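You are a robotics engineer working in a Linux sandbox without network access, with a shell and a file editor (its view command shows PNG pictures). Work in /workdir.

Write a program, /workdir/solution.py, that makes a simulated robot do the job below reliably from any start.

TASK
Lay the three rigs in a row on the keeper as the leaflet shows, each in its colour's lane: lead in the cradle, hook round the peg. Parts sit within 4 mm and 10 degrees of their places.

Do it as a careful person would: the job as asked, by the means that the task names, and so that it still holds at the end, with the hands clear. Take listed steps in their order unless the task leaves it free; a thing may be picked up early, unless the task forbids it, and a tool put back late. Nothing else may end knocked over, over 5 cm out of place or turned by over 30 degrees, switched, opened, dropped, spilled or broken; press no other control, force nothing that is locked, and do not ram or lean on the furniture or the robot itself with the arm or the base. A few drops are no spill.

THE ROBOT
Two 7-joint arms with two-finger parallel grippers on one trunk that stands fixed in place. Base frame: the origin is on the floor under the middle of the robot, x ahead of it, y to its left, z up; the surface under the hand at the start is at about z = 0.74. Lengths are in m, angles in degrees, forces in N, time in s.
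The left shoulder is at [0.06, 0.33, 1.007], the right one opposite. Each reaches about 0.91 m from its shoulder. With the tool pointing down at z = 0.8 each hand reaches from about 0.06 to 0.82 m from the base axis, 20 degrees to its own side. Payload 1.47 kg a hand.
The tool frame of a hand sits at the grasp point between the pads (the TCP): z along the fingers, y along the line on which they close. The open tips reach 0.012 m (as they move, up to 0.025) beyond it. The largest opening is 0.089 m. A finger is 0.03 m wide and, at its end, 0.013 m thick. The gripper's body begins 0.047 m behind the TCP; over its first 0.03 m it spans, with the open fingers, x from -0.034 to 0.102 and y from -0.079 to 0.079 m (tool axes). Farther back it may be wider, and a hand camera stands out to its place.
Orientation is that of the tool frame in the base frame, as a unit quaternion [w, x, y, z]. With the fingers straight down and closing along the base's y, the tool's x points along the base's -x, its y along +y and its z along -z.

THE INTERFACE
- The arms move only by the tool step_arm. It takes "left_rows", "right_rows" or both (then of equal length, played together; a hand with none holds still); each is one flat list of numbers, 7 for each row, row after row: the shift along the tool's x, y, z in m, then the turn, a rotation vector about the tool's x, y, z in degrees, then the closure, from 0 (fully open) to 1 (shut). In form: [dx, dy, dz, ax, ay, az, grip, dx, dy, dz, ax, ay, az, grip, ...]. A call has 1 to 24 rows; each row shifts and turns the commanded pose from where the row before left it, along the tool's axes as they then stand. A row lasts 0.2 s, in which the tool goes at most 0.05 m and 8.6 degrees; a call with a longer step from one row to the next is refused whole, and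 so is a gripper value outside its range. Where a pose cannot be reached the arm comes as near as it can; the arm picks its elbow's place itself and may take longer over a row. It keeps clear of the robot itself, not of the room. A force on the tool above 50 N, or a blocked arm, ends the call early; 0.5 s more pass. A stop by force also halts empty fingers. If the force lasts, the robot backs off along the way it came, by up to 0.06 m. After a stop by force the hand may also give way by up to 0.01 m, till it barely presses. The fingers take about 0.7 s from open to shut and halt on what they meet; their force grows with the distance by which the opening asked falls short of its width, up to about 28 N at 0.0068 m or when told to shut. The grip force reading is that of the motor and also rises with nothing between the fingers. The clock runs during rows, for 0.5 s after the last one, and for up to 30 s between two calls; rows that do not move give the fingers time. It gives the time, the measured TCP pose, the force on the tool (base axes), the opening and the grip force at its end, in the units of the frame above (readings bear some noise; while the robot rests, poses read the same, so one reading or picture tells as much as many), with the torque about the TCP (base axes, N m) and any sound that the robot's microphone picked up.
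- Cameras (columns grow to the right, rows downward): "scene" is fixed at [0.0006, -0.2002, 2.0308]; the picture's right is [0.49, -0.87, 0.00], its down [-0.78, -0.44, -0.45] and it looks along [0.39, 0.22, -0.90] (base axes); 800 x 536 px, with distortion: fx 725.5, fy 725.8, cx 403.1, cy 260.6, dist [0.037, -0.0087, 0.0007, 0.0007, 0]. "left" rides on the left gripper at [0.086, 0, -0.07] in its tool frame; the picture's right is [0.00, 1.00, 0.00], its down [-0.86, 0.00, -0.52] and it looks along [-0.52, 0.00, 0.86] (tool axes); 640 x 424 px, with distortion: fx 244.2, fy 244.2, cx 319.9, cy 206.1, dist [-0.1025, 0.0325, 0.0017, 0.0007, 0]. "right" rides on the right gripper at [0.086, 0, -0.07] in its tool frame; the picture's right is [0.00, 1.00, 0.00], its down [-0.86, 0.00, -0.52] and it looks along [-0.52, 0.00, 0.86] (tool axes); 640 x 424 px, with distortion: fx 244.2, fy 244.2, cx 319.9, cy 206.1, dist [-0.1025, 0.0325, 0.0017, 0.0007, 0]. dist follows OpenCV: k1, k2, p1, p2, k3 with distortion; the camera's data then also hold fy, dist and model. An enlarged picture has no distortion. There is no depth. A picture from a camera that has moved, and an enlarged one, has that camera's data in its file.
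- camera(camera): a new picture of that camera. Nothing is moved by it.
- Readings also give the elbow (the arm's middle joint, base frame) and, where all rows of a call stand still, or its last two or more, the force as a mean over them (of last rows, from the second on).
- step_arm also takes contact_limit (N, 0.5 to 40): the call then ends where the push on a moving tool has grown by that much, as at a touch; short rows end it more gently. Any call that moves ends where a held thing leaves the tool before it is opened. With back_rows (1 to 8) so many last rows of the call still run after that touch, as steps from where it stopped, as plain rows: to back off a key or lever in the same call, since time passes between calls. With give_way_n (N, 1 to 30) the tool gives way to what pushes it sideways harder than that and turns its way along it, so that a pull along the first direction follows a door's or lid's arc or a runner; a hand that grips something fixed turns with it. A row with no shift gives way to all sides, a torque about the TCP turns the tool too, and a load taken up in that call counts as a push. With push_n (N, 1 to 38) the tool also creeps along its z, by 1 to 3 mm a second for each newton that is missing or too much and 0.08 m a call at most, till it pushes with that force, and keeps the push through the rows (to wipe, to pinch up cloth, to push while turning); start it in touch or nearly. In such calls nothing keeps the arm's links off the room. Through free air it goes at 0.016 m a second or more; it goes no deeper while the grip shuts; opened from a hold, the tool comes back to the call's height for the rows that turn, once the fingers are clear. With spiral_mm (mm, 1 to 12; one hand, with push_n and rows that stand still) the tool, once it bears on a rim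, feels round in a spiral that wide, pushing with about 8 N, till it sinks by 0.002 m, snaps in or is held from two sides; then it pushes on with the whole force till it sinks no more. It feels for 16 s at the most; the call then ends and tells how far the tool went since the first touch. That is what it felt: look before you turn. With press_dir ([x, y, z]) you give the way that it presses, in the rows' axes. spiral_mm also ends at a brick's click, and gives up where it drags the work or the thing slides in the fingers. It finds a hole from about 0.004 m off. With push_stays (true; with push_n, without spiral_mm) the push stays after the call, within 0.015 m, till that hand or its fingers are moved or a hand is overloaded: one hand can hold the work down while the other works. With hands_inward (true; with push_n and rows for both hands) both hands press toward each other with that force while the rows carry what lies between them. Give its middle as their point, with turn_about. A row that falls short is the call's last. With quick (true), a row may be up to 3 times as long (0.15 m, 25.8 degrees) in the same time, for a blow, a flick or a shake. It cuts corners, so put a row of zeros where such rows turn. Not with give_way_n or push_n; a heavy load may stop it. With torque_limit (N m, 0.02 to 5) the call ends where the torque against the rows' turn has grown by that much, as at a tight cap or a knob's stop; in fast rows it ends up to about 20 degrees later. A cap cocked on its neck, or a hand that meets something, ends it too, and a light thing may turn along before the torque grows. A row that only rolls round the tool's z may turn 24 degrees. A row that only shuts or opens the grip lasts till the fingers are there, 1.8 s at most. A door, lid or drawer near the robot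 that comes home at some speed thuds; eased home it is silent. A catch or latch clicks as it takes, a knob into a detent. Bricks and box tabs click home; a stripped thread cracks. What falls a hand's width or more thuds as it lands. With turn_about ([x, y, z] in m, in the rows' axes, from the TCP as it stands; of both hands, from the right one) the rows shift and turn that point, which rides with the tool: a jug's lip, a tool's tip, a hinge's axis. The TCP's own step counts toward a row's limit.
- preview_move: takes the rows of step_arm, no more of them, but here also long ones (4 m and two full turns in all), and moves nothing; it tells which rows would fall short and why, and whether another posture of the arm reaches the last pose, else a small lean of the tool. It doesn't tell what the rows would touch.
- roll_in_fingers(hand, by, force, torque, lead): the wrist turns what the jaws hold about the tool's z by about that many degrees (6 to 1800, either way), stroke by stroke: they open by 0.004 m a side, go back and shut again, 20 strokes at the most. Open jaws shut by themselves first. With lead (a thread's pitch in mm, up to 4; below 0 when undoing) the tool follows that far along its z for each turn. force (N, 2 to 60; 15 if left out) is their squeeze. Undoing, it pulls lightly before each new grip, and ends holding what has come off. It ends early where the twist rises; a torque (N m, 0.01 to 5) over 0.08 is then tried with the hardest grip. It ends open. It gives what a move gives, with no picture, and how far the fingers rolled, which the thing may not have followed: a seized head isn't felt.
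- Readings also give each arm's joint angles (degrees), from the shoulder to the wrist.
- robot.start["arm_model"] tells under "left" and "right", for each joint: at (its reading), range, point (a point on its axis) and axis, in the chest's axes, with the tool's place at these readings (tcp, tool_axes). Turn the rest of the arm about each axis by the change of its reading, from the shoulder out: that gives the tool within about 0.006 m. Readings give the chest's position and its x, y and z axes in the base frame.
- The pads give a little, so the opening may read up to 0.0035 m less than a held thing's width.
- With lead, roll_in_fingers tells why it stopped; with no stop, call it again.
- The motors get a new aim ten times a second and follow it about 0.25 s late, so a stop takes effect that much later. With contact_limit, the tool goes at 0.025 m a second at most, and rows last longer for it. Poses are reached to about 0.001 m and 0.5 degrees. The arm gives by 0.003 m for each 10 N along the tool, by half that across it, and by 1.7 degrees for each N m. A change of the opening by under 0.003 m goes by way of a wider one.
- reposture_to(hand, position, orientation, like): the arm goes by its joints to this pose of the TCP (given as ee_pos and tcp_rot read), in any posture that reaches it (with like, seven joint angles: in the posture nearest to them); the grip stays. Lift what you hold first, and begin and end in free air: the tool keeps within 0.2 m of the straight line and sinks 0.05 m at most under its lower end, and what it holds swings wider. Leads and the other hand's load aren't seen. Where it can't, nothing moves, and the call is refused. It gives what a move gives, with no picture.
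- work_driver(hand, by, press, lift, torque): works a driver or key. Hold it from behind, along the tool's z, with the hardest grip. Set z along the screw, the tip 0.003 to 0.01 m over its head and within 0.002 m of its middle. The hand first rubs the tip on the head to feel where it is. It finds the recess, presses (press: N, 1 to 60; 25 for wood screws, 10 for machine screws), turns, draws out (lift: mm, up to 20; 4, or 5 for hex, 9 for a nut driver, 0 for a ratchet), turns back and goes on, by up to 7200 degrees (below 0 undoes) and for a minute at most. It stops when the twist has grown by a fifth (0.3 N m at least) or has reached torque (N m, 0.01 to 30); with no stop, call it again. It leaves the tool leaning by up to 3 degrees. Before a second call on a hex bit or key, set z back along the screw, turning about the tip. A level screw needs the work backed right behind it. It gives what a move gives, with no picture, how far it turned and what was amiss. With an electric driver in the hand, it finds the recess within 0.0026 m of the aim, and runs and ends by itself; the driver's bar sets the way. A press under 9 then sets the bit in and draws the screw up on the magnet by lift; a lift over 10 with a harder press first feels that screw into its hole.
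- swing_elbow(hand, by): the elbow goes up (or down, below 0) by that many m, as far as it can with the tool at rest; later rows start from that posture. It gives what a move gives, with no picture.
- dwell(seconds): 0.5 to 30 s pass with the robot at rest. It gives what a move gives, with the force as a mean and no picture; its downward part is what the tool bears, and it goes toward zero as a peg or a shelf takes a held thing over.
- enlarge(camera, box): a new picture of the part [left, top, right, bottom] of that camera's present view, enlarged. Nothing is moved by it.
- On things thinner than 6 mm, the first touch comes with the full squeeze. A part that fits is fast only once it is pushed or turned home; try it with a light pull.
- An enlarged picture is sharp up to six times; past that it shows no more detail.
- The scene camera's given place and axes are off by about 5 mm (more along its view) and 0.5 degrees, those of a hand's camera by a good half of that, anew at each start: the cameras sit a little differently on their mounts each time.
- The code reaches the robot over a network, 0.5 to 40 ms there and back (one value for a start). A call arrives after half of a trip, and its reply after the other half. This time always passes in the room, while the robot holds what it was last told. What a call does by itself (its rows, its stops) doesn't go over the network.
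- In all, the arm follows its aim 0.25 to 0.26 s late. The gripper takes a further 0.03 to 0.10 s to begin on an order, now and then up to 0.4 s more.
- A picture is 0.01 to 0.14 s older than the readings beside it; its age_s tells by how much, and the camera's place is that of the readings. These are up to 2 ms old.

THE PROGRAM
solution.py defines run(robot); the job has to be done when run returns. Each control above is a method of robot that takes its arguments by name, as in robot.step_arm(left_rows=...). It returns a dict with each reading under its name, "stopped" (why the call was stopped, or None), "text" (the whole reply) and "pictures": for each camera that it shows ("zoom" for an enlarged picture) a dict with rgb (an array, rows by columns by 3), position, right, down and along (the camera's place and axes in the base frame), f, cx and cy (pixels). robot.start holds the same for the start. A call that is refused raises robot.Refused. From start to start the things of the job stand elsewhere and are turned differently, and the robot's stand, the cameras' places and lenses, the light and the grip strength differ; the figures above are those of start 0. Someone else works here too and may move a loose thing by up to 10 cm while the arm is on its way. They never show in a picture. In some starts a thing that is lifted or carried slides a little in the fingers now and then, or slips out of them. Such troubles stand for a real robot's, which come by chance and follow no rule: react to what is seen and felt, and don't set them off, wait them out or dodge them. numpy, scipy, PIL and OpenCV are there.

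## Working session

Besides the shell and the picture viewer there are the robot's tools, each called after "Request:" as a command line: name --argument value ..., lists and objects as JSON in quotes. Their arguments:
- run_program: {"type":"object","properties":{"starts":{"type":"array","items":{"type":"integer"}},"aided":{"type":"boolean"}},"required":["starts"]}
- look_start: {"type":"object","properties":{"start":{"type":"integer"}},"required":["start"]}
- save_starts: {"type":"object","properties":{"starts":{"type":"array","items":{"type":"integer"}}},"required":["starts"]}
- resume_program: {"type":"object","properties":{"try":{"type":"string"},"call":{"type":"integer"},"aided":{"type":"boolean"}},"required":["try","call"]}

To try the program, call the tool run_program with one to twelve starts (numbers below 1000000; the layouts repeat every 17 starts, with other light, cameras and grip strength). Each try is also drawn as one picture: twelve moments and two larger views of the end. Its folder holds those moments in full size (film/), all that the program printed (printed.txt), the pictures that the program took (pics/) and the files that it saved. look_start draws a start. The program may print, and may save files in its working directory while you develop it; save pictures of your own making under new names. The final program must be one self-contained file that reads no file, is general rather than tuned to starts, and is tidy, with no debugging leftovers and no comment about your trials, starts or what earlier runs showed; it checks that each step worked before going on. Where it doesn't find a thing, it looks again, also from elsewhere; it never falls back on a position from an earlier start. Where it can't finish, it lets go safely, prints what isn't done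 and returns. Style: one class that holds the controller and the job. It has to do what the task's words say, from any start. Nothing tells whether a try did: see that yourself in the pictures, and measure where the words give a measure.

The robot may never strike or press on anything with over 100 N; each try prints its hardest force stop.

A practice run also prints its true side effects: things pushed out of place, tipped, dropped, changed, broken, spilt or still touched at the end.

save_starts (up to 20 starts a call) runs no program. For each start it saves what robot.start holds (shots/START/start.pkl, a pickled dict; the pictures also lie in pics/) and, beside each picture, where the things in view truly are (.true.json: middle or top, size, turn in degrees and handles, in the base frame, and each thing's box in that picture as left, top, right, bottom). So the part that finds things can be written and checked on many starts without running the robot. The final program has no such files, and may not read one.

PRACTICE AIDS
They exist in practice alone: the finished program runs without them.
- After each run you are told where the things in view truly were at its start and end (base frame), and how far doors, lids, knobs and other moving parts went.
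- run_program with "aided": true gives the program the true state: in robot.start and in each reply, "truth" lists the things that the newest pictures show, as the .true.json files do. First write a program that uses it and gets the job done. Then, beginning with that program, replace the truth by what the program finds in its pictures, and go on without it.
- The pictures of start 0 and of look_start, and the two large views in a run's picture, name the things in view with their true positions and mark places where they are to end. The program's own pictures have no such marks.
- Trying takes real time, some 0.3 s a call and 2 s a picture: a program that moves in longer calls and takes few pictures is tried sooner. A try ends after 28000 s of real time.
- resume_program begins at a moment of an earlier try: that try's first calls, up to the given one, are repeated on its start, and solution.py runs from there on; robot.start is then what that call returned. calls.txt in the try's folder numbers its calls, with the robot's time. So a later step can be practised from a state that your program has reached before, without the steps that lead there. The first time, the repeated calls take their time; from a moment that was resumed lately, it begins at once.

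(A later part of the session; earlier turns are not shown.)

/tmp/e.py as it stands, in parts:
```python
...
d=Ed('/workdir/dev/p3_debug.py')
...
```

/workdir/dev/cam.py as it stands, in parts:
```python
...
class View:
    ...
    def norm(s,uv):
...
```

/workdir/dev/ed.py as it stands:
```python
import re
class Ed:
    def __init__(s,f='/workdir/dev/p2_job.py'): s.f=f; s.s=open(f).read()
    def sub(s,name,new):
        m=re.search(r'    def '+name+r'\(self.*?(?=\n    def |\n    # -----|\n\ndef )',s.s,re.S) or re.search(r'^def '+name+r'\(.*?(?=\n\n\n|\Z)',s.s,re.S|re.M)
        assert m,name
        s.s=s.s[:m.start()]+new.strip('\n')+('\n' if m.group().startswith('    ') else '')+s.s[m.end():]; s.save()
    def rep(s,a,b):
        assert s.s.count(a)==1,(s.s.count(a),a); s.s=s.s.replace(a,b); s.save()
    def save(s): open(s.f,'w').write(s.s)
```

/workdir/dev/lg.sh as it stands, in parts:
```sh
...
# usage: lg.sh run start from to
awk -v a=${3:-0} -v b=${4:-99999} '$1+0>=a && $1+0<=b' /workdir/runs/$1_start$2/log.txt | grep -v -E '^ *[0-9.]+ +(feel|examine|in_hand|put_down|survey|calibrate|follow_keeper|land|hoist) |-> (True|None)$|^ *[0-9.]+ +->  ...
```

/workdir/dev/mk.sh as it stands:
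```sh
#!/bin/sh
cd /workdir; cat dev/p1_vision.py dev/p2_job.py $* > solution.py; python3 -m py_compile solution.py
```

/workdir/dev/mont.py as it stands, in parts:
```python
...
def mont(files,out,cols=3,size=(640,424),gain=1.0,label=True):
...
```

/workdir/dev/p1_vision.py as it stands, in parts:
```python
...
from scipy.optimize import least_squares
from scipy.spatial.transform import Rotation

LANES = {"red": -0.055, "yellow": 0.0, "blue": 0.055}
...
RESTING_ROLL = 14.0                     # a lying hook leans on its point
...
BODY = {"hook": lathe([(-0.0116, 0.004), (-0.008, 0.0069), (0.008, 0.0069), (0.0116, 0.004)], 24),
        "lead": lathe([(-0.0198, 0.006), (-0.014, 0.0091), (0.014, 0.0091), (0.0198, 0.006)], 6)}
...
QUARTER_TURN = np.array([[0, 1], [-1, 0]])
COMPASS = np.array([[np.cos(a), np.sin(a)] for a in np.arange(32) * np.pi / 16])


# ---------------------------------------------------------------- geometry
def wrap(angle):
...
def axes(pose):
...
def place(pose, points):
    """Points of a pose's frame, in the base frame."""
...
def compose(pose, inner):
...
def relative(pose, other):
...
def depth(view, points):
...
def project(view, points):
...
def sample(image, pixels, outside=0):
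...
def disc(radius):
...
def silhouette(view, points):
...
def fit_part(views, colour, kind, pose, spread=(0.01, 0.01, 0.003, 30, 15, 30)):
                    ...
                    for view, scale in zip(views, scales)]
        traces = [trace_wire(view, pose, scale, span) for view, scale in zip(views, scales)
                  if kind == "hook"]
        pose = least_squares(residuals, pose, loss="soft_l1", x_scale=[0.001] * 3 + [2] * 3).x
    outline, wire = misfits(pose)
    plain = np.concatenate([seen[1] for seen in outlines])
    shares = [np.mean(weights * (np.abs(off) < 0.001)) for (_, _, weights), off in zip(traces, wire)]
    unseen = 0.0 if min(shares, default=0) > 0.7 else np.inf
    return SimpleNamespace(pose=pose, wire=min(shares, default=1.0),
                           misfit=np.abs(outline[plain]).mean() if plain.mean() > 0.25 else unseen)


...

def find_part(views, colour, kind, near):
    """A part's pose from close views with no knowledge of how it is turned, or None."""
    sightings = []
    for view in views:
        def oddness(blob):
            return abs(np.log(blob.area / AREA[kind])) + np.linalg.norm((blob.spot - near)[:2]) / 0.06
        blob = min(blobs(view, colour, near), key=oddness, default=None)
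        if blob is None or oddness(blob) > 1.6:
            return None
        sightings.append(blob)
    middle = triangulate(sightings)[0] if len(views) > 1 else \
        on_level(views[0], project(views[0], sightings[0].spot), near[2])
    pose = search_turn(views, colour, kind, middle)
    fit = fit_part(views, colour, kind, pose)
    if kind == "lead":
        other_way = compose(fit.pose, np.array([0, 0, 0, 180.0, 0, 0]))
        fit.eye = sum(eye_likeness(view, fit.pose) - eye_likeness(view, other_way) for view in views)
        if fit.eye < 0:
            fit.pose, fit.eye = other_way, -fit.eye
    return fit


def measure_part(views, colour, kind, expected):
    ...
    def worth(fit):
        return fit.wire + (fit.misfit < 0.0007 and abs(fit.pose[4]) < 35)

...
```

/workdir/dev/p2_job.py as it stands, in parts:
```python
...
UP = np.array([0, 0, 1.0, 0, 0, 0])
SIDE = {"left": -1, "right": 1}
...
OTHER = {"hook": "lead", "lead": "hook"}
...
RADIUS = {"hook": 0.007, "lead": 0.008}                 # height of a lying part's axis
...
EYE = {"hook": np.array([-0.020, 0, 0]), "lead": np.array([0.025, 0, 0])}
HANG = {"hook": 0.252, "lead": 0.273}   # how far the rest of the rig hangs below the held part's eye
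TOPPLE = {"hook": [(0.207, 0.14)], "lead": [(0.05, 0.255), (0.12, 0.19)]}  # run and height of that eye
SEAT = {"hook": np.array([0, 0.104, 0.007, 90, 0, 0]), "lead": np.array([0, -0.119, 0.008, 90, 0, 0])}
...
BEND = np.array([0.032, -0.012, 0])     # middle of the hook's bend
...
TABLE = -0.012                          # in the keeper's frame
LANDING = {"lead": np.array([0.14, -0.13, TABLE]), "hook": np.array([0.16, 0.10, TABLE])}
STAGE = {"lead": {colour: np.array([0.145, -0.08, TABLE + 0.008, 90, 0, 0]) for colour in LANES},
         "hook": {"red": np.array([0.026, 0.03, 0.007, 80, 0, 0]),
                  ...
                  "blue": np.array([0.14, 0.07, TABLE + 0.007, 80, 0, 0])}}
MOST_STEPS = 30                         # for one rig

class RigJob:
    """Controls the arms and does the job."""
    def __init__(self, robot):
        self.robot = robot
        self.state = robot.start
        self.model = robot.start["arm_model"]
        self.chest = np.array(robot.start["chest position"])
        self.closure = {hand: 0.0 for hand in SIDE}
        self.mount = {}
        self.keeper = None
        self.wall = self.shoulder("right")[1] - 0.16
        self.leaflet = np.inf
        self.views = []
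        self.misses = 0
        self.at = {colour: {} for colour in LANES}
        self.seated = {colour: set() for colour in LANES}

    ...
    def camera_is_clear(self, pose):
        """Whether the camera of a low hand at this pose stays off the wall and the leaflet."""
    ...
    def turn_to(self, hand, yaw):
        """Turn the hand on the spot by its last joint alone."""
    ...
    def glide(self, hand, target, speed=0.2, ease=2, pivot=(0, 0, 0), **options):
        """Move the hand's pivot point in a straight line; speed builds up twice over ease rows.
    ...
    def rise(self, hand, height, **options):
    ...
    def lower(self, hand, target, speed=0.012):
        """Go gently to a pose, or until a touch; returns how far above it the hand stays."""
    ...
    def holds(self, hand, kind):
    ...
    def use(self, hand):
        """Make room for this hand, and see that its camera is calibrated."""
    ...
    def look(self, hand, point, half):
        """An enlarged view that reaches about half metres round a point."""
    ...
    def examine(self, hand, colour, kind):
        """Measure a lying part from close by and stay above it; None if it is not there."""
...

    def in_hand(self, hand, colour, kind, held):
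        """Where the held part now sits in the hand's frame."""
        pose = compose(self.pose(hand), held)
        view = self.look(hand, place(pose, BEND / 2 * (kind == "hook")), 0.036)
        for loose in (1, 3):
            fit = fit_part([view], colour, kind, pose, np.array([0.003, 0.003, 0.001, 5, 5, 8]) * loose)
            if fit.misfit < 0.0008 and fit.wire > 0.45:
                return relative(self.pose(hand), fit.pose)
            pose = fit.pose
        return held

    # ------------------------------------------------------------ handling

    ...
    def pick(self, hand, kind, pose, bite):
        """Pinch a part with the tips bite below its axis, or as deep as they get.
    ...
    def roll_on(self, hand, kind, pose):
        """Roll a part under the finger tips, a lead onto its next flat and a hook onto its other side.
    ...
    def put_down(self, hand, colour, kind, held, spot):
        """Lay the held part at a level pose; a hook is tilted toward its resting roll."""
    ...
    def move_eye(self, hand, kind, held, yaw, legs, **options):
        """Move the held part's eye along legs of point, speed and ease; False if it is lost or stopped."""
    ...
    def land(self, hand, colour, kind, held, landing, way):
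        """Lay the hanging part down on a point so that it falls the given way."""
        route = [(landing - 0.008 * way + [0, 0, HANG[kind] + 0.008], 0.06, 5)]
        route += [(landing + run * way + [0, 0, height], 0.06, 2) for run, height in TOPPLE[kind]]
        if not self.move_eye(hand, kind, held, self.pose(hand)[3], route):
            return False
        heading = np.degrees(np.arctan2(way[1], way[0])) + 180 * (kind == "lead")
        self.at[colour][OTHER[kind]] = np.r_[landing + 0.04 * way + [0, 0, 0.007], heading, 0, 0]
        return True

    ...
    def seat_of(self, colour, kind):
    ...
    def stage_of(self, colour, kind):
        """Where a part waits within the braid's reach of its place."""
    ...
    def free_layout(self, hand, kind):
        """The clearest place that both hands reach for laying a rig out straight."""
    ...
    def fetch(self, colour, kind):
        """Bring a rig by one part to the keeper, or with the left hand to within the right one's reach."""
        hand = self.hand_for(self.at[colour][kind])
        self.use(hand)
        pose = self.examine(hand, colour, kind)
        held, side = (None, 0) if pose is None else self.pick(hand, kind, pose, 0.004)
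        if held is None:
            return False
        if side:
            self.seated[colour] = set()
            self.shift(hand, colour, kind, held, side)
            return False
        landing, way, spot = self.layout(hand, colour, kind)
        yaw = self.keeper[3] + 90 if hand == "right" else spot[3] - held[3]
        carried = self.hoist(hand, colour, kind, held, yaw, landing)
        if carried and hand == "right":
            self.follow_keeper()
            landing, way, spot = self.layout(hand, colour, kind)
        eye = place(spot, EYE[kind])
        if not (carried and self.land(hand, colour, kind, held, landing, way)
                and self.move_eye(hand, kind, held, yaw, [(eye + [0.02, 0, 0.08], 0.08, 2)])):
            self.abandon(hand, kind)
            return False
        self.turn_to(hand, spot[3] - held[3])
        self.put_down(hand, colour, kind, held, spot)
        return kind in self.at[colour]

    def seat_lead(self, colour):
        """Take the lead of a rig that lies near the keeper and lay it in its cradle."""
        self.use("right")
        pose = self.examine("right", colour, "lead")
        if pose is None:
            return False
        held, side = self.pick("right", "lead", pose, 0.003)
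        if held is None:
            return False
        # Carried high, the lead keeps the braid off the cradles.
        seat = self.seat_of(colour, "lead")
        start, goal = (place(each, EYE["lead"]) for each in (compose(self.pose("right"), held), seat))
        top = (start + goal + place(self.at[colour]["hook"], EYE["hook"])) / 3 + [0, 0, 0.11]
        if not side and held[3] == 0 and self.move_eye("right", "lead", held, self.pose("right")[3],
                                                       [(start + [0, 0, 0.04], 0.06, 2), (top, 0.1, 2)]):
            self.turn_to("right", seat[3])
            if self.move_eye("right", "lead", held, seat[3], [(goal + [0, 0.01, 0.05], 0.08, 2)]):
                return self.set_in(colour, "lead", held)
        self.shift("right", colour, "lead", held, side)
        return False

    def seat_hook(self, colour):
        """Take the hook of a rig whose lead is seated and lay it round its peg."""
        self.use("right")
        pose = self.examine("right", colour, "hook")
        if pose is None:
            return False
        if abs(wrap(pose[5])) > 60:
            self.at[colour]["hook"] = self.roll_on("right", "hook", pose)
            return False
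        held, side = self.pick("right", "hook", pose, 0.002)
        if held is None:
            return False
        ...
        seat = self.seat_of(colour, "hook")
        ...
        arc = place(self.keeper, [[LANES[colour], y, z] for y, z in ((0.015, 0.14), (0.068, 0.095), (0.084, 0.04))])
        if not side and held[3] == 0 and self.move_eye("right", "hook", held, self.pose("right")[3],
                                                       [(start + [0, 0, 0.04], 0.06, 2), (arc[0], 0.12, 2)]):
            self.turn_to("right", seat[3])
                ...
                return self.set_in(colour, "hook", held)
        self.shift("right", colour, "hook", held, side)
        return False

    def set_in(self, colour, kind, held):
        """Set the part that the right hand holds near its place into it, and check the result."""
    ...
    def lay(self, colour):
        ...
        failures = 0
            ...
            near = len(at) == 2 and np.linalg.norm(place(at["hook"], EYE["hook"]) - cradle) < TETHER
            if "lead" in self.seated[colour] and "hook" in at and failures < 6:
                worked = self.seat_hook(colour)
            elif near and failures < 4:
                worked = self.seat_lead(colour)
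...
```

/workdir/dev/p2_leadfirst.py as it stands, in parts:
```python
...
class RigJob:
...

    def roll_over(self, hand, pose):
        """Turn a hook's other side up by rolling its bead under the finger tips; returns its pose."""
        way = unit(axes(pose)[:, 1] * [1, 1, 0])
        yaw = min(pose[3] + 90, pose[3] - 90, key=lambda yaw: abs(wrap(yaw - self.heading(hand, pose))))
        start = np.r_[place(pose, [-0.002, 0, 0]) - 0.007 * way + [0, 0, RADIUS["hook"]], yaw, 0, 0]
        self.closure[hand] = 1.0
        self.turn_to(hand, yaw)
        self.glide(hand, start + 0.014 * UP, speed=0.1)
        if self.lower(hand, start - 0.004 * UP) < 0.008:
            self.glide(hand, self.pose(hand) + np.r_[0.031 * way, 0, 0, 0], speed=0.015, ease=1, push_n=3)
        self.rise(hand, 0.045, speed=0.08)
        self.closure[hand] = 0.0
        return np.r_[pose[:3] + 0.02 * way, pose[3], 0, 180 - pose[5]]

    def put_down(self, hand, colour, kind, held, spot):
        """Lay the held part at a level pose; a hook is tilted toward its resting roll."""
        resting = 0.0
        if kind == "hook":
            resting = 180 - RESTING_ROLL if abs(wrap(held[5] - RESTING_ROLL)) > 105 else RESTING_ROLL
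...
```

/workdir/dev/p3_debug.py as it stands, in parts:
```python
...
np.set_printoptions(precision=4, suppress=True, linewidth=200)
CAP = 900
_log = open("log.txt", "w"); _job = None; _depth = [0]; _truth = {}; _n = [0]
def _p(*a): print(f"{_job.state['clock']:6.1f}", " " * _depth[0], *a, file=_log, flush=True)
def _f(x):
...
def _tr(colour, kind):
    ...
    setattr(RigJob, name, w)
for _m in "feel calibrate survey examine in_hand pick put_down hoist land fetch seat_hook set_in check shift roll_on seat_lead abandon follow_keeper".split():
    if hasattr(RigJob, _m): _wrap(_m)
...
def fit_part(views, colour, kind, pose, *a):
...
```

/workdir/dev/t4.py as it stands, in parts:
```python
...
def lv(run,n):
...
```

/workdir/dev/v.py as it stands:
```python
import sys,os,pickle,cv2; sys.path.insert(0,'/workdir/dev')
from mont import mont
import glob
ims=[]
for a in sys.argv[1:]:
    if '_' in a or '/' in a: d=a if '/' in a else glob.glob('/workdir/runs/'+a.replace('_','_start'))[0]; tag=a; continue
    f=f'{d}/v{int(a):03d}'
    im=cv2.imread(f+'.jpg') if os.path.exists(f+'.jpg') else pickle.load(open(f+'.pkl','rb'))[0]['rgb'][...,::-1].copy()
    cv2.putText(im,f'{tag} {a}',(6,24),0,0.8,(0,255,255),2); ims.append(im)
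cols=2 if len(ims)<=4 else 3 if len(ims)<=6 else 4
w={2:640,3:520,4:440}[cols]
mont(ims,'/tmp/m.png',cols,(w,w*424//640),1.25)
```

View /tmp/m.png

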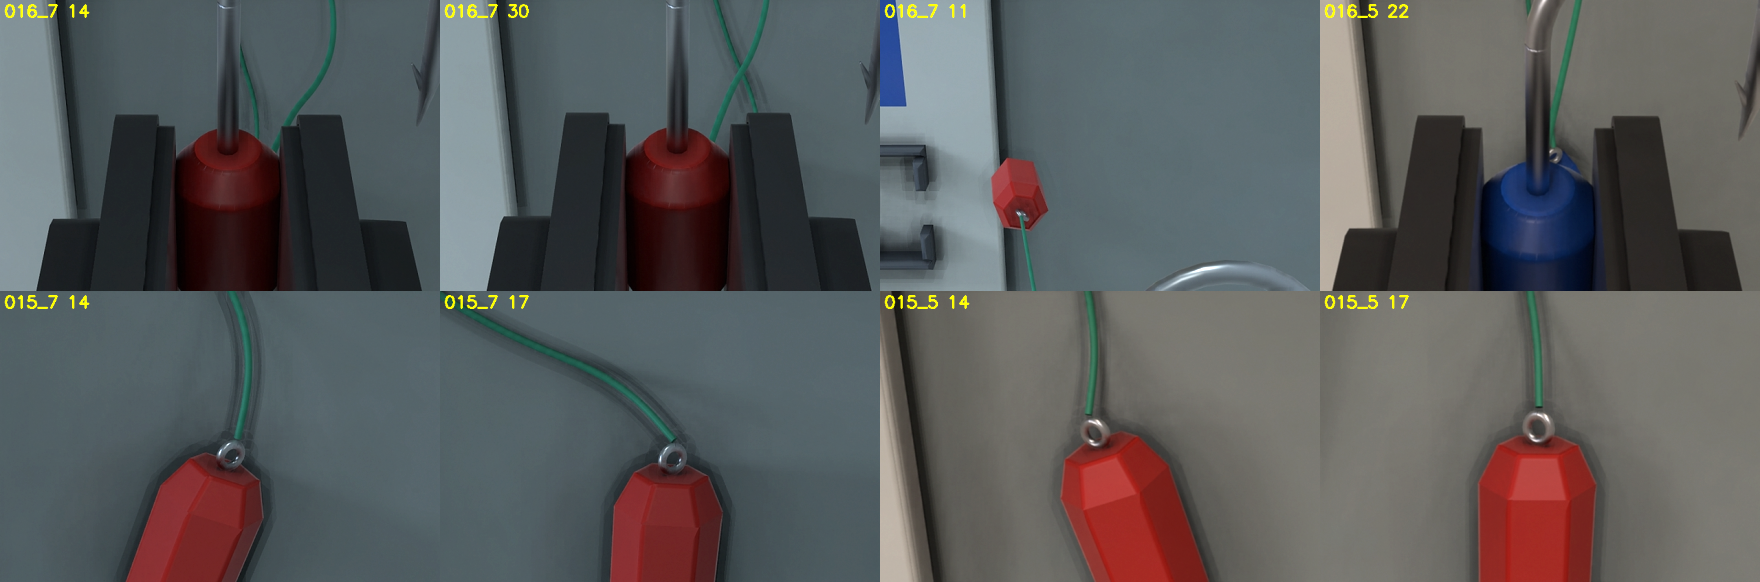

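```bash
cd /workdir; grep -H "fit \[[0-9]*\] [a-z]* lead" runs/01[2345]_*/log.txt | sed -E 's/runs.//; s/.log.txt//; s/ +/ /g' | awk '{print $1,$4,$5,$12,$13,$NF}' | sed 's/_start/_/' | tr '\n' ';'; cat dev/t4.py
```

```text
012_14: [12] red -21.8] m0.29 t90;012_14: [13] red -0.0] m0.55 t85;012_14: [17] red -12.8] m0.62 t90;012_14: [19] red -16.7] m0.42 t90;012_14: [36] red -5.6] m0.28 t120;012_16: [17] red 2.1] m0.28 t1;012_4: [23] red 4.9] m0.40 t120;012_5: [21] red 4.5] m0.30 t120;012_6: [48] red -34.5] m0.59 t120;012_6: [54] red 34.1] m0.41 t120;012_6: [56] red 31.9] m0.47 t120;012_6: [58] red -30.8] m0.40 t120;012_6: [83] red 25.9] m0.43 t120;012_7: [21] red 2.7] m0.36 t119;012_8: [21] red 2.0] m0.26 t0;012_9: [21] red 7.1] m0.27 t120;013_16: [12] red 2.8] m0.19 t1;013_16: [25] yellow -24.6] m0.22 t34;013_5: [15] red -5.8] m0.39 t6;013_5: [24] red 22.2] m0.29 t20;013_7: [12] red 2.7] m0.28 t2;013_7: [27] yellow 3.2] m0.27 t4;013_9: [21] red -5.0] m0.31 t6;015_5: [29] red -4.0] m0.39 t120;015_7: [29] red -0.6] m0.37 t118;import sys,pickle,time; sys.path.insert(0,'/workdir/dev')
from p1_vision import *
np.set_printoptions(precision=4,suppress=True,linewidth=170)
def lv(run,n):
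    import glob
    p,m,k,t,h=pickle.load(open(glob.glob('/workdir/runs/'+run.replace('_','_start'))[0]+f'/v{n:03d}.pkl','rb'))
    v=make_view(p,np.zeros(6) if m is None else m); v.n=n; v.truth=t; v.hand=h; v.keeper=k
    if k is not None: ignore_keeper(v,k)
    return v
if __name__=='__main__':
    V=[lv('010_5',7),lv('010_5',8)]
    for c in LANES:
        t=time.process_time(); r=match_parts(V,c); print(r,time.process_time()-t)
    print(V[0].f, V[0].ridges.maps.shape)
```

```bash
cd /workdir; python3 dev/v.py 012_16 17 012_4 23 012_5 21 012_7 21 013_7 12 27 015_5 29 015_7 29
```

```text
(no output)
```

View /tmp/m.png

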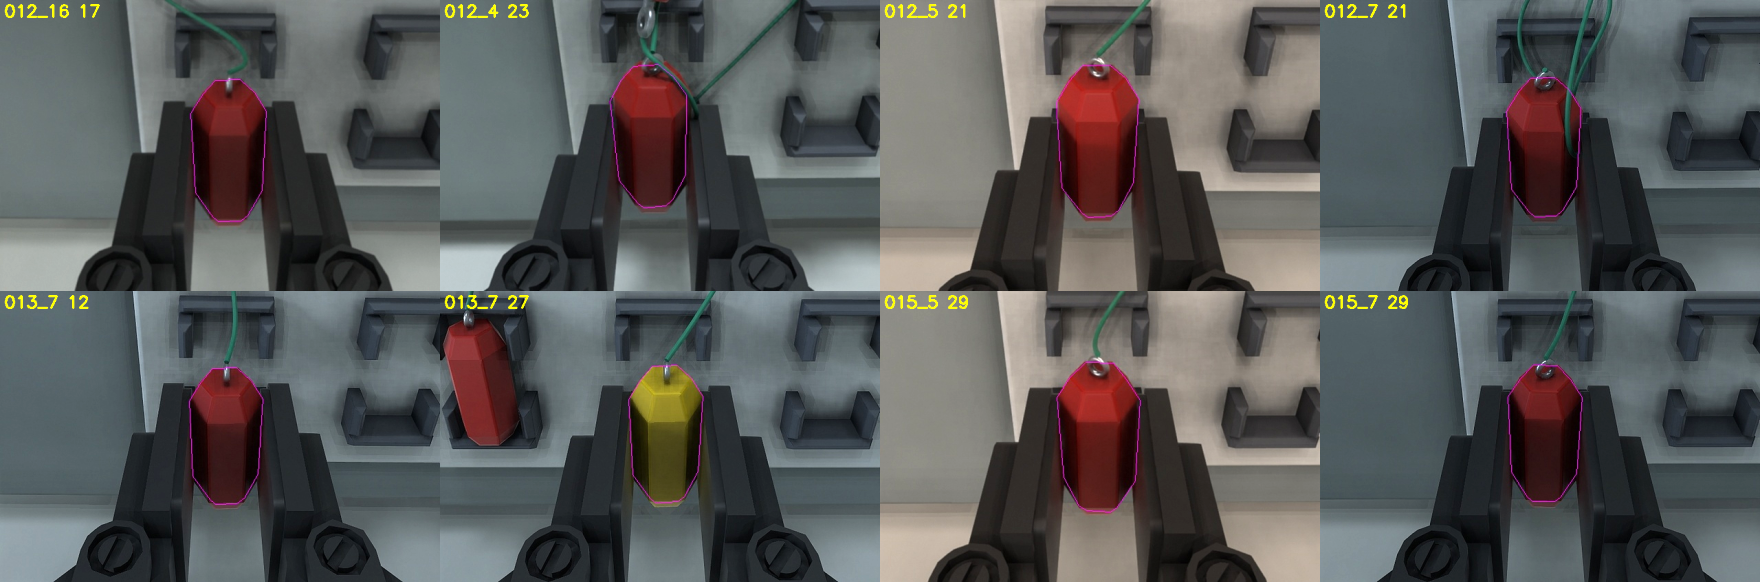

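```bash
cd /workdir; python3 - <<'E'
import sys; sys.path.insert(0,'dev')
from ed import Ed
e=Ed('/workdir/dev/p1_vision.py')
e.rep('''def find_part(views, colour, kind, near):''','''def ring_roll(view, colour, pose):
    """The roll of a lead, 0 or 60 degrees either way, from how its eye ring covers its nose."""
    scale = view.f / depth(view, pose[:3])
    nose = cv2.erode(silhouette(view, place(pose, BODY["lead"])), disc(0.0005 * scale)) > 0
    nose &= cv2.dilate(view.masks["braid"].astype(np.uint8), disc(0.0003 * scale)) == 0
    pixels = np.argwhere(nose)[:, ::-1]
    pixels = pixels[np.linalg.norm(pixels - project(view, place(pose, RING.mean(0))), axis=1) < 0.004 * scale]
    metal = ~view.masks[colour][pixels[:, 1], pixels[:, 0]]

    def overlap(roll):
        ring = cKDTree(project(view, place(pose + [0, 0, 0, 0, 0, roll], RING)))
        covers = [ring.query(pixels + np.array(shift) * scale)[0] < 0.0007 * scale
                  for shift in product(np.linspace(-0.0008, 0.0008, 7), repeat=2)]
        return max((cover & metal).sum() / ((cover | metal).sum() + 1) for cover in covers)

    ring_roll.s = [round(overlap(r), 2) for r in (0, 60, -60)]
    return max((0, 60, -60), key=overlap)


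def find_part(views, colour, kind, near):''')
e.rep('''COMPASS = np.array([[np.cos(a), np.sin(a)] for a in np.arange(32) * np.pi / 16])
''','''COMPASS = np.array([[np.cos(a), np.sin(a)] for a in np.arange(32) * np.pi / 16])
RING = np.array([[0.0222 + 0.0019 * c, 0, 0.0019 * s] for c, s in COMPASS])  # the lead's eye
''')
e.rep("from scipy.spatial.transform","from scipy.spatial import cKDTree\nfrom scipy.spatial.transform")
E
cat > dev/t7.py <<'E'
from t4 import *
import re,glob,p1_vision
from mont import mont
ims=[]
for f in sorted(glob.glob('/workdir/runs/'+sys.argv[1]+'_*/log.txt')):
    run=f.split('/')[-2].replace('_start','_')
    for m in re.finditer(r'fit \[(\d+)\] (\w+) lead \[([^]]*)\] m([\d.]+).* t(\d+)',open(f).read()):
        pose=np.array(m[3].split(),float); v=lv(run,int(m[1]))
        if abs(pose[5])>12 or abs(pose[4])>15 or depth(v,pose[:3])>0.14: continue
        r=ring_roll(v,m[2],pose); print(run,m[1],m[2],'t',m[5],'->',r,ring_roll.s)
        im=v.rgb[...,::-1].copy(); c=project(v,place(pose,RING.mean(0))); s=v.f/depth(v,pose[:3])*0.006
        k=100/s; M=np.array([[k,0,100-k*c[0]],[0,k,100-k*c[1]]]); im=cv2.warpAffine(im,M,(200,200),flags=cv2.INTER_CUBIC)
        for u in (project(v,place(pose+[0,0,0,0,0,r],RING))-c)*k+100: cv2.circle(im,tuple(int(x) for x in u),1,(0,255,255),-1)
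        ims.append(im)
mont(ims,'/tmp/m.png',8,(200,200),1.25)
E
cd dev; python3 t7.py '01[2345]'
```

```text
012_14 36 red t 120 -> -60 [np.float64(0.32), np.float64(0.78), np.float64(0.79)]
012_16 17 red t 1 -> 0 [np.float64(0.74), np.float64(0.35), np.float64(0.34)]
012_4 23 red t 120 -> 60 [np.float64(0.29), np.float64(0.52), np.float64(0.4)]
012_5 21 red t 120 -> 60 [np.float64(0.31), np.float64(0.88), np.float64(0.8)]
012_7 21 red t 119 -> 60 [np.float64(0.27), np.float64(0.73), np.float64(0.7)]
012_8 21 red t 0 -> 0 [np.float64(0.85), np.float64(0.33), np.float64(0.34)]
012_9 21 red t 120 -> 60 [np.float64(0.33), np.float64(0.83), np.float64(0.76)]
013_16 12 red t 1 -> 0 [np.float64(0.76), np.float64(0.32), np.float64(0.38)]
013_5 15 red t 6 -> 0 [np.float64(0.74), np.float64(0.31), np.float64(0.3)]
013_7 12 red t 2 -> 0 [np.float64(0.84), np.float64(0.34), np.float64(0.34)]
013_7 27 yellow t 4 -> 0 [np.float64(0.83), np.float64(0.33), np.float64(0.32)]
013_9 21 red t 6 -> 0 [np.float64(0.83), np.float64(0.36), np.float64(0.35)]
015_5 29 red t 120 -> 60 [np.float64(0.31), np.float64(0.77), np.float64(0.71)]
015_7 29 red t 118 -> -60 [np.float64(0.27), np.float64(0.74), np.float64(0.8)]
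```

View /tmp/m.png

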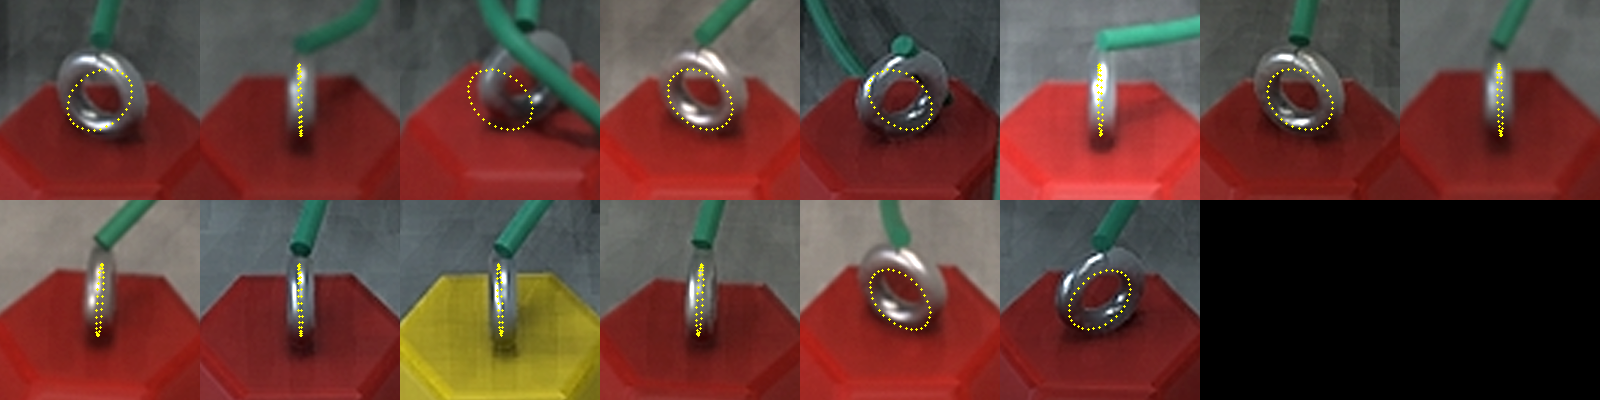

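```bash
cd /workdir; python3 - <<'E'
import sys; sys.path.insert(0,'dev')
from ed import Ed
e=Ed('/workdir/dev/p1_vision.py')
e.sub('ring_roll','''
def ring_roll(view, colour, pose):
    """The roll of a lead, 0 or 60 degrees either way, from its eye ring as seen before its nose."""
    scale = view.f / depth(view, pose[:3])
    nose = cv2.erode(silhouette(view, place(pose, BODY["lead"])), disc(0.0005 * scale)) > 0
    pixels = np.argwhere(nose & ~view.masks["braid"])[:, ::-1]
    pixels = pixels[np.linalg.norm(pixels - project(view, place(pose, RING.mean(0))), axis=1) < 0.004 * scale]
    metal = ~view.masks[colour][pixels[:, 1], pixels[:, 0]]
    image = cv2.GaussianBlur(np.log(view.rgb + np.float32(20)), (0, 0), 0.0001 * scale)
    wire = 0.0007 * scale

    def likeness(ring):
        cover = cKDTree(ring).query(pixels)[0] < wire
        ends = ring[(ring @ COMPASS.T).argmax(0)]
        step = np.linalg.norm([sample(image[..., channel], ends + 0.75 * wire * COMPASS)
                               - sample(image[..., channel], ends + 1.25 * wire * COMPASS)
                               for channel in range(3)], axis=0)
        return (cover & metal).sum() / ((cover | metal).sum() + 1) + 2 * np.mean(step / (step + 0.2))

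    rings = {roll: project(view, place(pose + [0, 0, 0, 0, 0, roll], RING)) for roll in (0, 60, -60)}
    shifts = np.array(list(product(np.linspace(-0.001, 0.001, 11), repeat=2))) * scale
    ring_roll.s = [float(round(max(likeness(rings[roll] + shift) for shift in shifts), 2)) for roll in rings]
    return max(rings, key=lambda roll: max(likeness(rings[roll] + shift) for shift in shifts))
''')
e.rep("0.0222 + 0.0019 * c, 0, 0.0019 * s","0.0226 + 0.002 * c, 0, 0.002 * s")
E
cd dev; time python3 t7.py '01[2345]'
```

```text
012_14 36 red t 120 -> 60 [1.53, 2.06, 1.88]
012_16 17 red t 1 -> 0 [1.86, 0.99, 1.11]
012_4 23 red t 120 -> 60 [1.28, 1.82, 1.42]
012_5 21 red t 120 -> 60 [1.46, 1.86, 1.81]
012_7 21 red t 119 -> -60 [1.42, 1.8, 2.0]
012_8 21 red t 0 -> 0 [1.95, 1.03, 1.11]
012_9 21 red t 120 -> 60 [1.6, 2.14, 1.77]
013_16 12 red t 1 -> 0 [1.79, 0.94, 1.18]
013_5 15 red t 6 -> 0 [1.99, 1.07, 0.99]
013_7 12 red t 2 -> 0 [2.19, 0.98, 1.08]
013_7 27 yellow t 4 -> 0 [1.92, 1.05, 1.05]
013_9 21 red t 6 -> 0 [2.03, 1.0, 0.99]
015_5 29 red t 120 -> 60 [1.49, 1.98, 1.74]
015_7 29 red t 118 -> -60 [1.34, 1.72, 2.02]
real	0m10.823s
user	0m10.668s
sys	0m0.284s
```

```bash
cd /workdir; python3 - <<'E'
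import sys; sys.path.insert(0,'dev')
from ed import Ed
v=Ed('/workdir/dev/p1_vision.py')
v.rep("    ring_roll.s = [float(round(max(likeness(rings[roll] + shift) for shift in shifts), 2)) for roll in rings]\n","")
v.rep("return SimpleNamespace(pose=pose, wire=min(shares, default=1.0),","return SimpleNamespace(pose=pose, wire=min(shares, default=1.0), views=len(views),")
v.rep("return fit.wire + (fit.misfit < 0.0007 and abs(fit.pose[4]) < 35)","return fit.wire + (fit.misfit < 0.0007 and abs(fit.pose[4]) < 35) - 0.15 * (fit.views == 1)")
e=Ed()
e.rep('"hook": [(0.207, 0.14)]','"hook": [(0.213, 0.14)]')
e.rep('''LANDING = {"lead": np.array([0.14, -0.13, TABLE]), "hook": np.array([0.16, 0.10, TABLE])}''',
'''LANDING = {"lead": np.array([0.15, -0.095, TABLE]), "hook": np.array([0.16, 0.07, TABLE])}''')
e.rep("np.array([0.145, -0.08, TABLE + 0.008, 90, 0, 0])","np.array([0.15, -0.06, TABLE + 0.008, 90, 0, 0])")
e.rep('''MOST_STEPS = 30 ''','''MOST_TOPPLES = 4                        # for one lead, to bring its eye upright
MOST_STEPS = 30 ''')
e.rep('''        self.misses = 0
        self.at =''','''        self.misses = 0
        self.topples = dict.fromkeys(LANES, 0)
        self.at =''')
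e.sub('roll_on','''
    def roll_over(self, hand, pose):
        """Roll a hook's bead under the finger tips toward its proper side; returns its new pose."""
        way = -axes(np.r_[pose[:4], 0, 0])[:, 1]
        turn = min((RESTING_ROLL - pose[5]) % 360, 125)
        stroke = 2 * RADIUS["hook"] * np.radians(turn + 10)
        yaw = min(pose[3] + 90, pose[3] - 90, key=lambda yaw: abs(wrap(yaw - self.heading(hand, pose)))
                  + 180 * (not self.camera_is_clear(np.r_[pose[:3], yaw, 0, 0])))
        start = np.r_[place(pose, [-0.002, 0, 0]) - stroke / 4 * way + [0, 0, RADIUS["hook"]], yaw, 0, 0]
        self.closure[hand] = 1.0
        self.turn_to(hand, yaw)
        self.glide(hand, start + 0.014 * UP, speed=0.1)
        if self.lower(hand, start - 0.004 * UP) < 0.008:
            self.glide(hand, self.pose(hand) + np.r_[stroke * way, 0, 0, 0], speed=0.012, ease=1, push_n=3)
        self.rise(hand, 0.045, speed=0.08)
        self.closure[hand] = 0.0
        return np.r_[pose[:3] + stroke / 2 * way, pose[3], 0, pose[5] + turn]
''')
e.sub('in_hand','''
    def in_hand(self, hand, colour, kind, held):
        """Where the held part now sits in the hand's frame."""
        pose = compose(self.pose(hand), held)
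        view = self.look(hand, place(pose, BEND / 2 * (kind == "hook")), 0.036)
        for loose in (1, 3):
            fit = fit_part([view], colour, kind, pose, np.array([0.003, 0.003, 0.001, 5, 5, 8]) * loose)
            if fit.misfit < 0.0008 and fit.wire > 0.45:
                return relative(self.pose(hand), fit.pose)
            pose = fit.pose
        return held
''')
e.sub('shift','''
    def shift(self, hand, colour, kind, held, spot):
        """Move the held part a little way, and lay it at a level pose."""
        self.glide(hand, np.r_[self.pose(hand)[:2], spot[2] + 0.04, self.pose(hand)[3:]], speed=0.05)
        self.turn_to(hand, spot[3] - held[3])
        self.glide(hand, np.r_[spot[:2], spot[2] + 0.04, self.pose(hand)[3:]], speed=0.1)
        self.put_down(hand, colour, kind, held, spot)
''')
e.sub('layout','''
    def layout(self, hand, colour, kind, hanging):
        """Where a carried rig is laid: the hanging part's landing, the way it falls and the held part's pose.

        A lead keeps its spin as it hangs, so it lies with its eye upright if it falls along the plane
        in which that eye stood when it was lifted.
        """
        if hand == "left":
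            return self.free_layout(hand, kind)
        heading = -90
        if kind == "hook":
            heading = np.clip(105 + wrap(2 * (hanging[3] + hanging[5] - self.keeper[3] - 105)) / 2, 70, 150)
        way = axes(np.array([0, 0, 0, self.keeper[3] + heading, 0, 0]))[:, 0]
        return place(self.keeper, LANDING[OTHER[kind]]) - 0.03 * way, way, self.stage_of(colour, kind)
''')
e.rep('''        if side:
            self.seated[colour] = set()
            self.shift(hand, colour, kind, held, side)
            return False
        landing, way, spot = self.layout(hand, colour, kind)
''','''        if side:
            # Held by its top only, it is moved away from what kept a finger up.
            self.seated[colour] = set()
            spot = place(np.r_[pose[:3], self.pose(hand)[3], 0, 0], [0, -0.024 * side, 0])
            self.shift(hand, colour, kind, held, np.r_[spot, pose[3], 0, 0])
            return False
        hanging = self.at[colour].get(OTHER[kind], pose)
        landing, way, spot = self.layout(hand, colour, kind, hanging)
''')
e.rep('''            landing, way, spot = self.layout(hand, colour, kind)
''','''            landing, way, spot = self.layout(hand, colour, kind, hanging)
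''')
e.rep("landing + 0.04 * way + [0, 0, 0.007]","landing + 0.032 * way + [0, 0, 0.008]")
e.sub('seat_lead','''
    def seat_lead(self, colour):
        """Take the lead of a rig that lies by the keeper and lay it in its cradle.

        One that lies with its eye askew is put back, turned so that toppling it anew rights it.
        """
        self.use("right")
        pose = self.examine("right", colour, "lead")
        held, side = (None, 0) if pose is None else self.pick("right", "lead", pose, 0.003)
        if held is None:
            return False
        self.rise("right", 0.04, speed=0.06)
        seat, spot, askew = self.seat_of(colour, "lead"), self.stage_of(colour, "lead"), 0
        ready = not side and held[3] == 0 and self.holds("right", "lead")
        if ready and self.topples[colour] < MOST_TOPPLES:
            pose = compose(self.pose("right"), self.in_hand("right", colour, "lead", held))
            askew = ring_roll(self.look("right", place(pose, RING.mean(0)), 0.01), colour, pose)
        if ready and not askew:
            # Carried high, the lead keeps the braid off the cradles.
            goal = place(seat, EYE["lead"])
            top = (pose[:3] + goal + place(self.at[colour]["hook"], EYE["hook"])) / 3 + [0, 0, 0.10]
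            if self.move_eye("right", "lead", held, self.pose("right")[3], [(top, 0.1, 2)]):
                self.turn_to("right", seat[3])
                if self.move_eye("right", "lead", held, seat[3], [(goal + [0, 0.01, 0.05], 0.08, 2)]):
                    return self.set_in(colour, "lead", held)
        spot[3] += 10 - askew
        self.shift("right", colour, "lead", held, spot)
        if askew and "lead" in self.at[colour]:
            self.at[colour]["lead"][5] = askew
            self.topples[colour] += 1
        return bool(askew)
''')
e.rep('''        if abs(wrap(pose[5])) > 60:
            self.at[colour]["hook"] = self.roll_on("right", "hook", pose)
            return False
''','''        spot, upright = self.stage_of(colour, "hook"), abs(wrap(pose[5] - RESTING_ROLL)) < 22
        if 120 < pose[5] % 360 < 325 and np.linalg.norm(pose[:3] - spot[:3]) < 0.035:
            self.at[colour]["hook"] = self.roll_over("right", pose)
            return False
''')
e.rep('''        if not side and held[3] == 0 and self.move_eye("right", "hook", held, self.pose("right")[3],
                                                       [(start + [0, 0, 0.04], 0.06, 2), (arc[0], 0.12, 2)]):''',
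'''        if upright and not side and held[3] == 0 and self.move_eye(
                "right", "hook", held, self.pose("right")[3], [(start + [0, 0, 0.04], 0.06, 2), (arc[0], 0.12, 2)]):''')
e.rep('''self.shift("right", colour, "hook", held, side)''','''self.shift("right", colour, "hook", held, spot)''')
e.rep('''            elif near and failures < 4:''','''            elif near and abs(wrap(at["lead"][5])) < 45 and failures < 3:''')
e.rep('''"hook" in at and failures < 6:''','''"hook" in at and failures < 8:''')
E
sed -i 's/shift roll_on seat_lead/shift roll_over seat_lead/; s/^CAP = 900/CAP = 1300/' dev/p3_debug.py
cat >> dev/p3_debug.py <<'E'
_rr = ring_roll
def ring_roll(view, colour, pose):
    r = _rr(view, colour, pose); _p("RING", view.n, r, _tr(colour, "lead")); return r
_lo = RigJob.layout
def _lo2(self, hand, colour, kind, hanging):
    r = _lo(self, hand, colour, kind, hanging); _p("layout", hand, _f(hanging), "way %.0f" % np.degrees(np.arctan2(r[1][1], r[1][0])), r[0].round(3)); return r
RigJob.layout = _lo2
E
dev/mk.sh dev/p3_debug.py
cat > dev/sm.py <<'E'
# compact story of a run: python3 dev/sm.py 017 7 [from to]
import sys,re
L=open(f'/workdir/runs/{sys.argv[1]}_start{sys.argv[2]}/log.txt').read().split('\n')
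a,b=(float(sys.argv[3]),float(sys.argv[4])) if len(sys.argv)>3 else (0,1e9)
out=[];stack=[];pic=''
for l in L:
    m=re.match(r' *([\d.]+) +(\S+) ?(.*)',l)
    if not m:
        if 'Error' in l: out.append(l.strip())
        continue
    t,w,r=float(m[1]),m[2],m[3]
    def o(s):
        if a<=t<=b: out.append(s)
    if w=='fit': pic=re.match(r'\[([^]]*)\]',r)[1].split(', ')[-1]; last=r; continue
    if w=='->':
        n,args=stack.pop()
        if n=='examine' and r=='None': o(f'EXAM-NONE(v{pic})')
        if n=='pick' and r.startswith('None'): o(f'MISS(v{pic})')
        elif n=='pick' and not r.endswith(' 0'): o(f'SIDE(v{pic})')
        if n=='check':
            tr=last.split('TRUE')[-1].split() if 'TRUE' in last else []
            o(('ok' if r=='True' else f'BAD(v{pic})')+(f'[{tr[-2]} {tr[-1]}]' if tr else ''))
        if n in('hoist','land','follow_keeper') and r=='False': o(n.upper()+'-FAIL')
        if n=='survey' and r.count('[')<2: o('ONLY('+','.join(re.findall("'(hook|lead)'",r))+')')
        continue
    if w in('follow','travel'):
        if 'left the' in r or 'held thing' in r: o('SLIP')
        elif 'None' not in r.split('[')[0] and 'the force on the tool' not in r: o('STOP:'+r.split('[')[0][6:].strip())
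        elif 'None' in r.split('[')[0]:
            off=[abs(float(x)) for x in re.search(r'off \[([^]]*)\]',r)[1].split()]
            if max(off)>8: o(f'SHORT{max(off):.0f}')
        F=[abs(float(x)) for x in re.search(r'F \[([^]]*)\]',r)[1].split(',')]
        if max(F)>12: o(f'F{max(F):.0f}')
        continue
    if w=='RING': x=r.split(); o(f'ring{x[1]}'+(f'/{x[-1]}' if len(x)>2 else '')); continue
    if w=='layout': continue
    if w=='keeper': continue
    if w in 'feel calibrate survey examine in_hand pick put_down hoist land fetch seat_hook set_in check shift roll_over seat_lead abandon follow_keeper'.split():
        stack.append((w,r))
        if w in('fetch','seat_hook','seat_lead','survey'): x=r.split(); o(f'|{t:.0f} {w.replace("seat_","")}:{x[0][0]}'+(x[1][0] if len(x)>1 else ''))
        elif w in('shift','roll_over','abandon'): o(w)
        elif w=='calibrate': o('cal-'+r)
        elif w=='hoist' and r.startswith('left'): o('LEFT')
print(sys.argv[2]+':',' '.join(out),f'END {t:.0f}')
E
cat > dev/all.sh <<'E'
#!/bin/sh
for d in $(ls -d /workdir/runs/$1_start* | sed 's/.*_start//' | sort -n); do python3 /workdir/dev/sm.py $1 $d; done
E
chmod +x dev/all.sh
```

```text
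(no output)
```

Request:
run_program --starts '[5,7,4,16]' --aided true

```text
start 5: the program ran to its end; ended at 1313 s after 1027 calls; force stops 0; side effects: none; picture: runs/017_start5/film.png
truly, at the start (base frame, m): red beaded hook middle [0.378, 0.147, 0.754], turned 139.0 degrees; red lead weight middle [0.451, 0.034, 0.757], turned 177.0 degrees; yellow beaded hook middle [0.349, 0.243, 0.745], turned 1.0 degrees; yellow lead weight middle [0.526, 0.132, 0.748], turned -119.0 degrees; blue beaded hook middle [0.287, 0.153, 0.754], turned 73.0 degrees; blue lead weight middle [0.354, 0.017, 0.758], turned 129.0 degrees; rig parts board middle [0.339, 0.065, 0.747], turned -89.0 degrees; red rig braid middle [0.409, 0.095, 0.75]; blue rig braid middle [0.334, 0.087, 0.75]; yellow rig braid middle [0.466, 0.207, 0.743]; rig leaflet middle [0.722, -0.117, 0.873], turned -98.0 degrees; rig keeper middle [0.36, -0.33, 0.753], turned -90.0 degrees
truly, at the end (base frame, m): red beaded hook middle [0.307, -0.212, 0.759], turned -93.0 degrees; red lead weight middle [0.294, -0.445, 0.76], turned -90.0 degrees; yellow beaded hook middle [0.361, -0.214, 0.759], turned -89.0 degrees; yellow lead weight middle [0.35, -0.447, 0.76], turned -91.0 degrees; blue beaded hook middle [0.458, -0.302, 0.749], turned 118.0 degrees; blue lead weight middle [0.403, -0.448, 0.76], turned -91.0 degrees; yellow rig braid middle [0.362, -0.33, 0.754]; rig keeper middle [0.358, -0.329, 0.753], turned -91.0 degrees; red rig braid middle [0.296, -0.331, 0.753]; blue rig braid middle [0.448, -0.35, 0.749]
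EXCEPTION
t 1313.1 pics 175 {'red': ['hook', 'lead'], 'yellow': ['hook', 'lead'], 'blue': ['lead']}

start 7: the program ran to its end; ended at 981 s after 723 calls; force stops 0; side effects: none; picture: runs/017_start7/film.png
truly, at the start (base frame, m): red beaded hook middle [0.541, 0.171, 0.754], turned -140.0 degrees; red lead weight middle [0.596, 0.085, 0.757], turned -20.0 degrees; yellow beaded hook middle [0.342, 0.203, 0.745], turned 134.0 degrees; yellow lead weight middle [0.439, 0.095, 0.757], turned -145.0 degrees; blue beaded hook middle [0.464, 0.178, 0.754], turned -36.0 degrees; blue lead weight middle [0.46, 0.04, 0.757], turned -151.0 degrees; rig keeper middle [0.51, -0.28, 0.753], turned -90.0 degrees; yellow rig braid middle [0.385, 0.159, 0.745]; blue rig braid middle [0.51, 0.097, 0.75]; rig parts board middle [0.539, 0.097, 0.747], turned -91.0 degrees; red rig braid middle [0.558, 0.11, 0.75]
truly, at the end (base frame, m): red beaded hook middle [0.456, -0.164, 0.759], turned -90.0 degrees; red lead weight middle [0.444, -0.397, 0.76], turned -92.0 degrees; yellow beaded hook middle [0.511, -0.165, 0.759], turned -91.0 degrees; yellow lead weight middle [0.499, -0.398, 0.76], turned -93.0 degrees; blue beaded hook middle [0.567, -0.165, 0.759], turned -91.0 degrees; blue lead weight middle [0.553, -0.398, 0.76], turned -91.0 degrees; red rig braid middle [0.447, -0.284, 0.753]; yellow rig braid middle [0.507, -0.287, 0.753]; rig keeper middle [0.507, -0.28, 0.753], turned -91.0 degrees; blue rig braid middle [0.557, -0.286, 0.753]
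t 981.5 pics 114 {'red': ['hook', 'lead'], 'yellow': ['hook', 'lead'], 'blue': ['hook', 'lead']}

start 4: the program ran to its end; ended at 1302 s after 1080 calls; force stops 2, the hardest at 50 N; side effects: none; picture: runs/017_start4/film.png
truly, at the start (base frame, m): red beaded hook middle [0.52, 0.117, 0.749], turned -33.0 degrees; red lead weight middle [0.555, -0.035, 0.748], turned 16.0 degrees; yellow beaded hook middle [0.214, 0.14, 0.749], turned 173.0 degrees; yellow lead weight middle [0.349, 0.251, 0.748], turned -8.0 degrees; blue beaded hook middle [0.303, 0.165, 0.754], turned -94.0 degrees; blue lead weight middle [0.354, 0.071, 0.758], turned -131.0 degrees; blue rig braid middle [0.352, 0.1, 0.751]; rig parts board middle [0.37, 0.075, 0.747], turned -90.0 degrees; rig keeper middle [0.36, -0.28, 0.753], turned -90.0 degrees; red rig braid middle [0.505, 0.031, 0.749]; yellow rig braid middle [0.255, 0.203, 0.747]; rig leaflet middle [0.735, -0.094, 0.873], turned -95.0 degrees
truly, at the end (base frame, m): red beaded hook middle [0.31, -0.163, 0.761], turned -91.0 degrees; red lead weight middle [0.298, -0.396, 0.76], turned -91.0 degrees; yellow beaded hook middle [0.366, -0.164, 0.759], turned -93.0 degrees; yellow lead weight middle [0.353, -0.398, 0.76], turned -91.0 degrees; blue beaded hook middle [0.421, -0.166, 0.759], turned -93.0 degrees; blue lead weight middle [0.407, -0.399, 0.76], turned -92.0 degrees; red rig braid middle [0.287, -0.288, 0.754]; rig keeper middle [0.361, -0.28, 0.753], turned -91.0 degrees; yellow rig braid middle [0.358, -0.287, 0.753]; blue rig braid middle [0.415, -0.289, 0.753]; rig parts board middle [0.369, 0.075, 0.747], turned -90.0 degrees; rig leaflet middle [0.735, -0.094, 0.873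], turned -95.0 degrees
EXCEPTION
t 1302.0 pics 155 {'red': ['hook'], 'yellow': ['lead'], 'blue': ['hook', 'lead']}

start 16: the program ran to its end; ended at 752 s after 547 calls; force stops 0; side effects: none; picture: runs/017_start16/film.png
truly, at the start (base frame, m): red beaded hook middle [0.381, 0.148, 0.754], turned 153.0 degrees; red lead weight middle [0.448, 0.037, 0.757], turned -93.0 degrees; yellow beaded hook middle [0.398, 0.21, 0.75], turned 120.0 degrees; yellow lead weight middle [0.503, 0.062, 0.753], turned -27.0 degrees; blue beaded hook middle [0.261, 0.09, 0.754], turned 121.0 degrees; blue lead weight middle [0.31, -0.012, 0.757], turned 156.0 degrees; yellow rig braid middle [0.428, 0.154, 0.748]; red rig braid middle [0.396, 0.094, 0.75]; rig keeper middle [0.36, -0.33, 0.753], turned -90.0 degrees; rig parts board middle [0.351, 0.023, 0.747], turned -91.0 degrees; blue rig braid middle [0.314, 0.066, 0.75]; rig leaflet middle [0.731, -0.232, 0.873], turned -99.0 degrees
truly, at the end (base frame, m): red beaded hook middle [0.305, -0.22, 0.759], turned -90.0 degrees; red lead weight middle [0.296, -0.454, 0.76], turned -90.0 degrees; yellow beaded hook middle [0.36, -0.22, 0.759], turned -89.0 degrees; yellow lead weight middle [0.351, -0.453, 0.76], turned -90.0 degrees; blue beaded hook middle [0.415, -0.22, 0.759], turned -88.0 degrees; blue lead weight middle [0.406, -0.453, 0.76], turned -91.0 degrees; blue rig braid middle [0.404, -0.334, 0.753]; yellow rig braid middle [0.352, -0.334, 0.754]; rig keeper middle [0.358, -0.336, 0.753], turned -90.0 degrees; red rig braid middle [0.296, -0.336, 0.753]; rig leaflet middle [0.731, -0.232, 0.873], turned -99.0 degrees; rig parts board middle [0.351, 0.023, 0.747], turned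 -91.0 degrees
t 752.3 pics 99 {'red': ['hook', 'lead'], 'yellow': ['hook', 'lead'], 'blue': ['hook', 'lead']}
```

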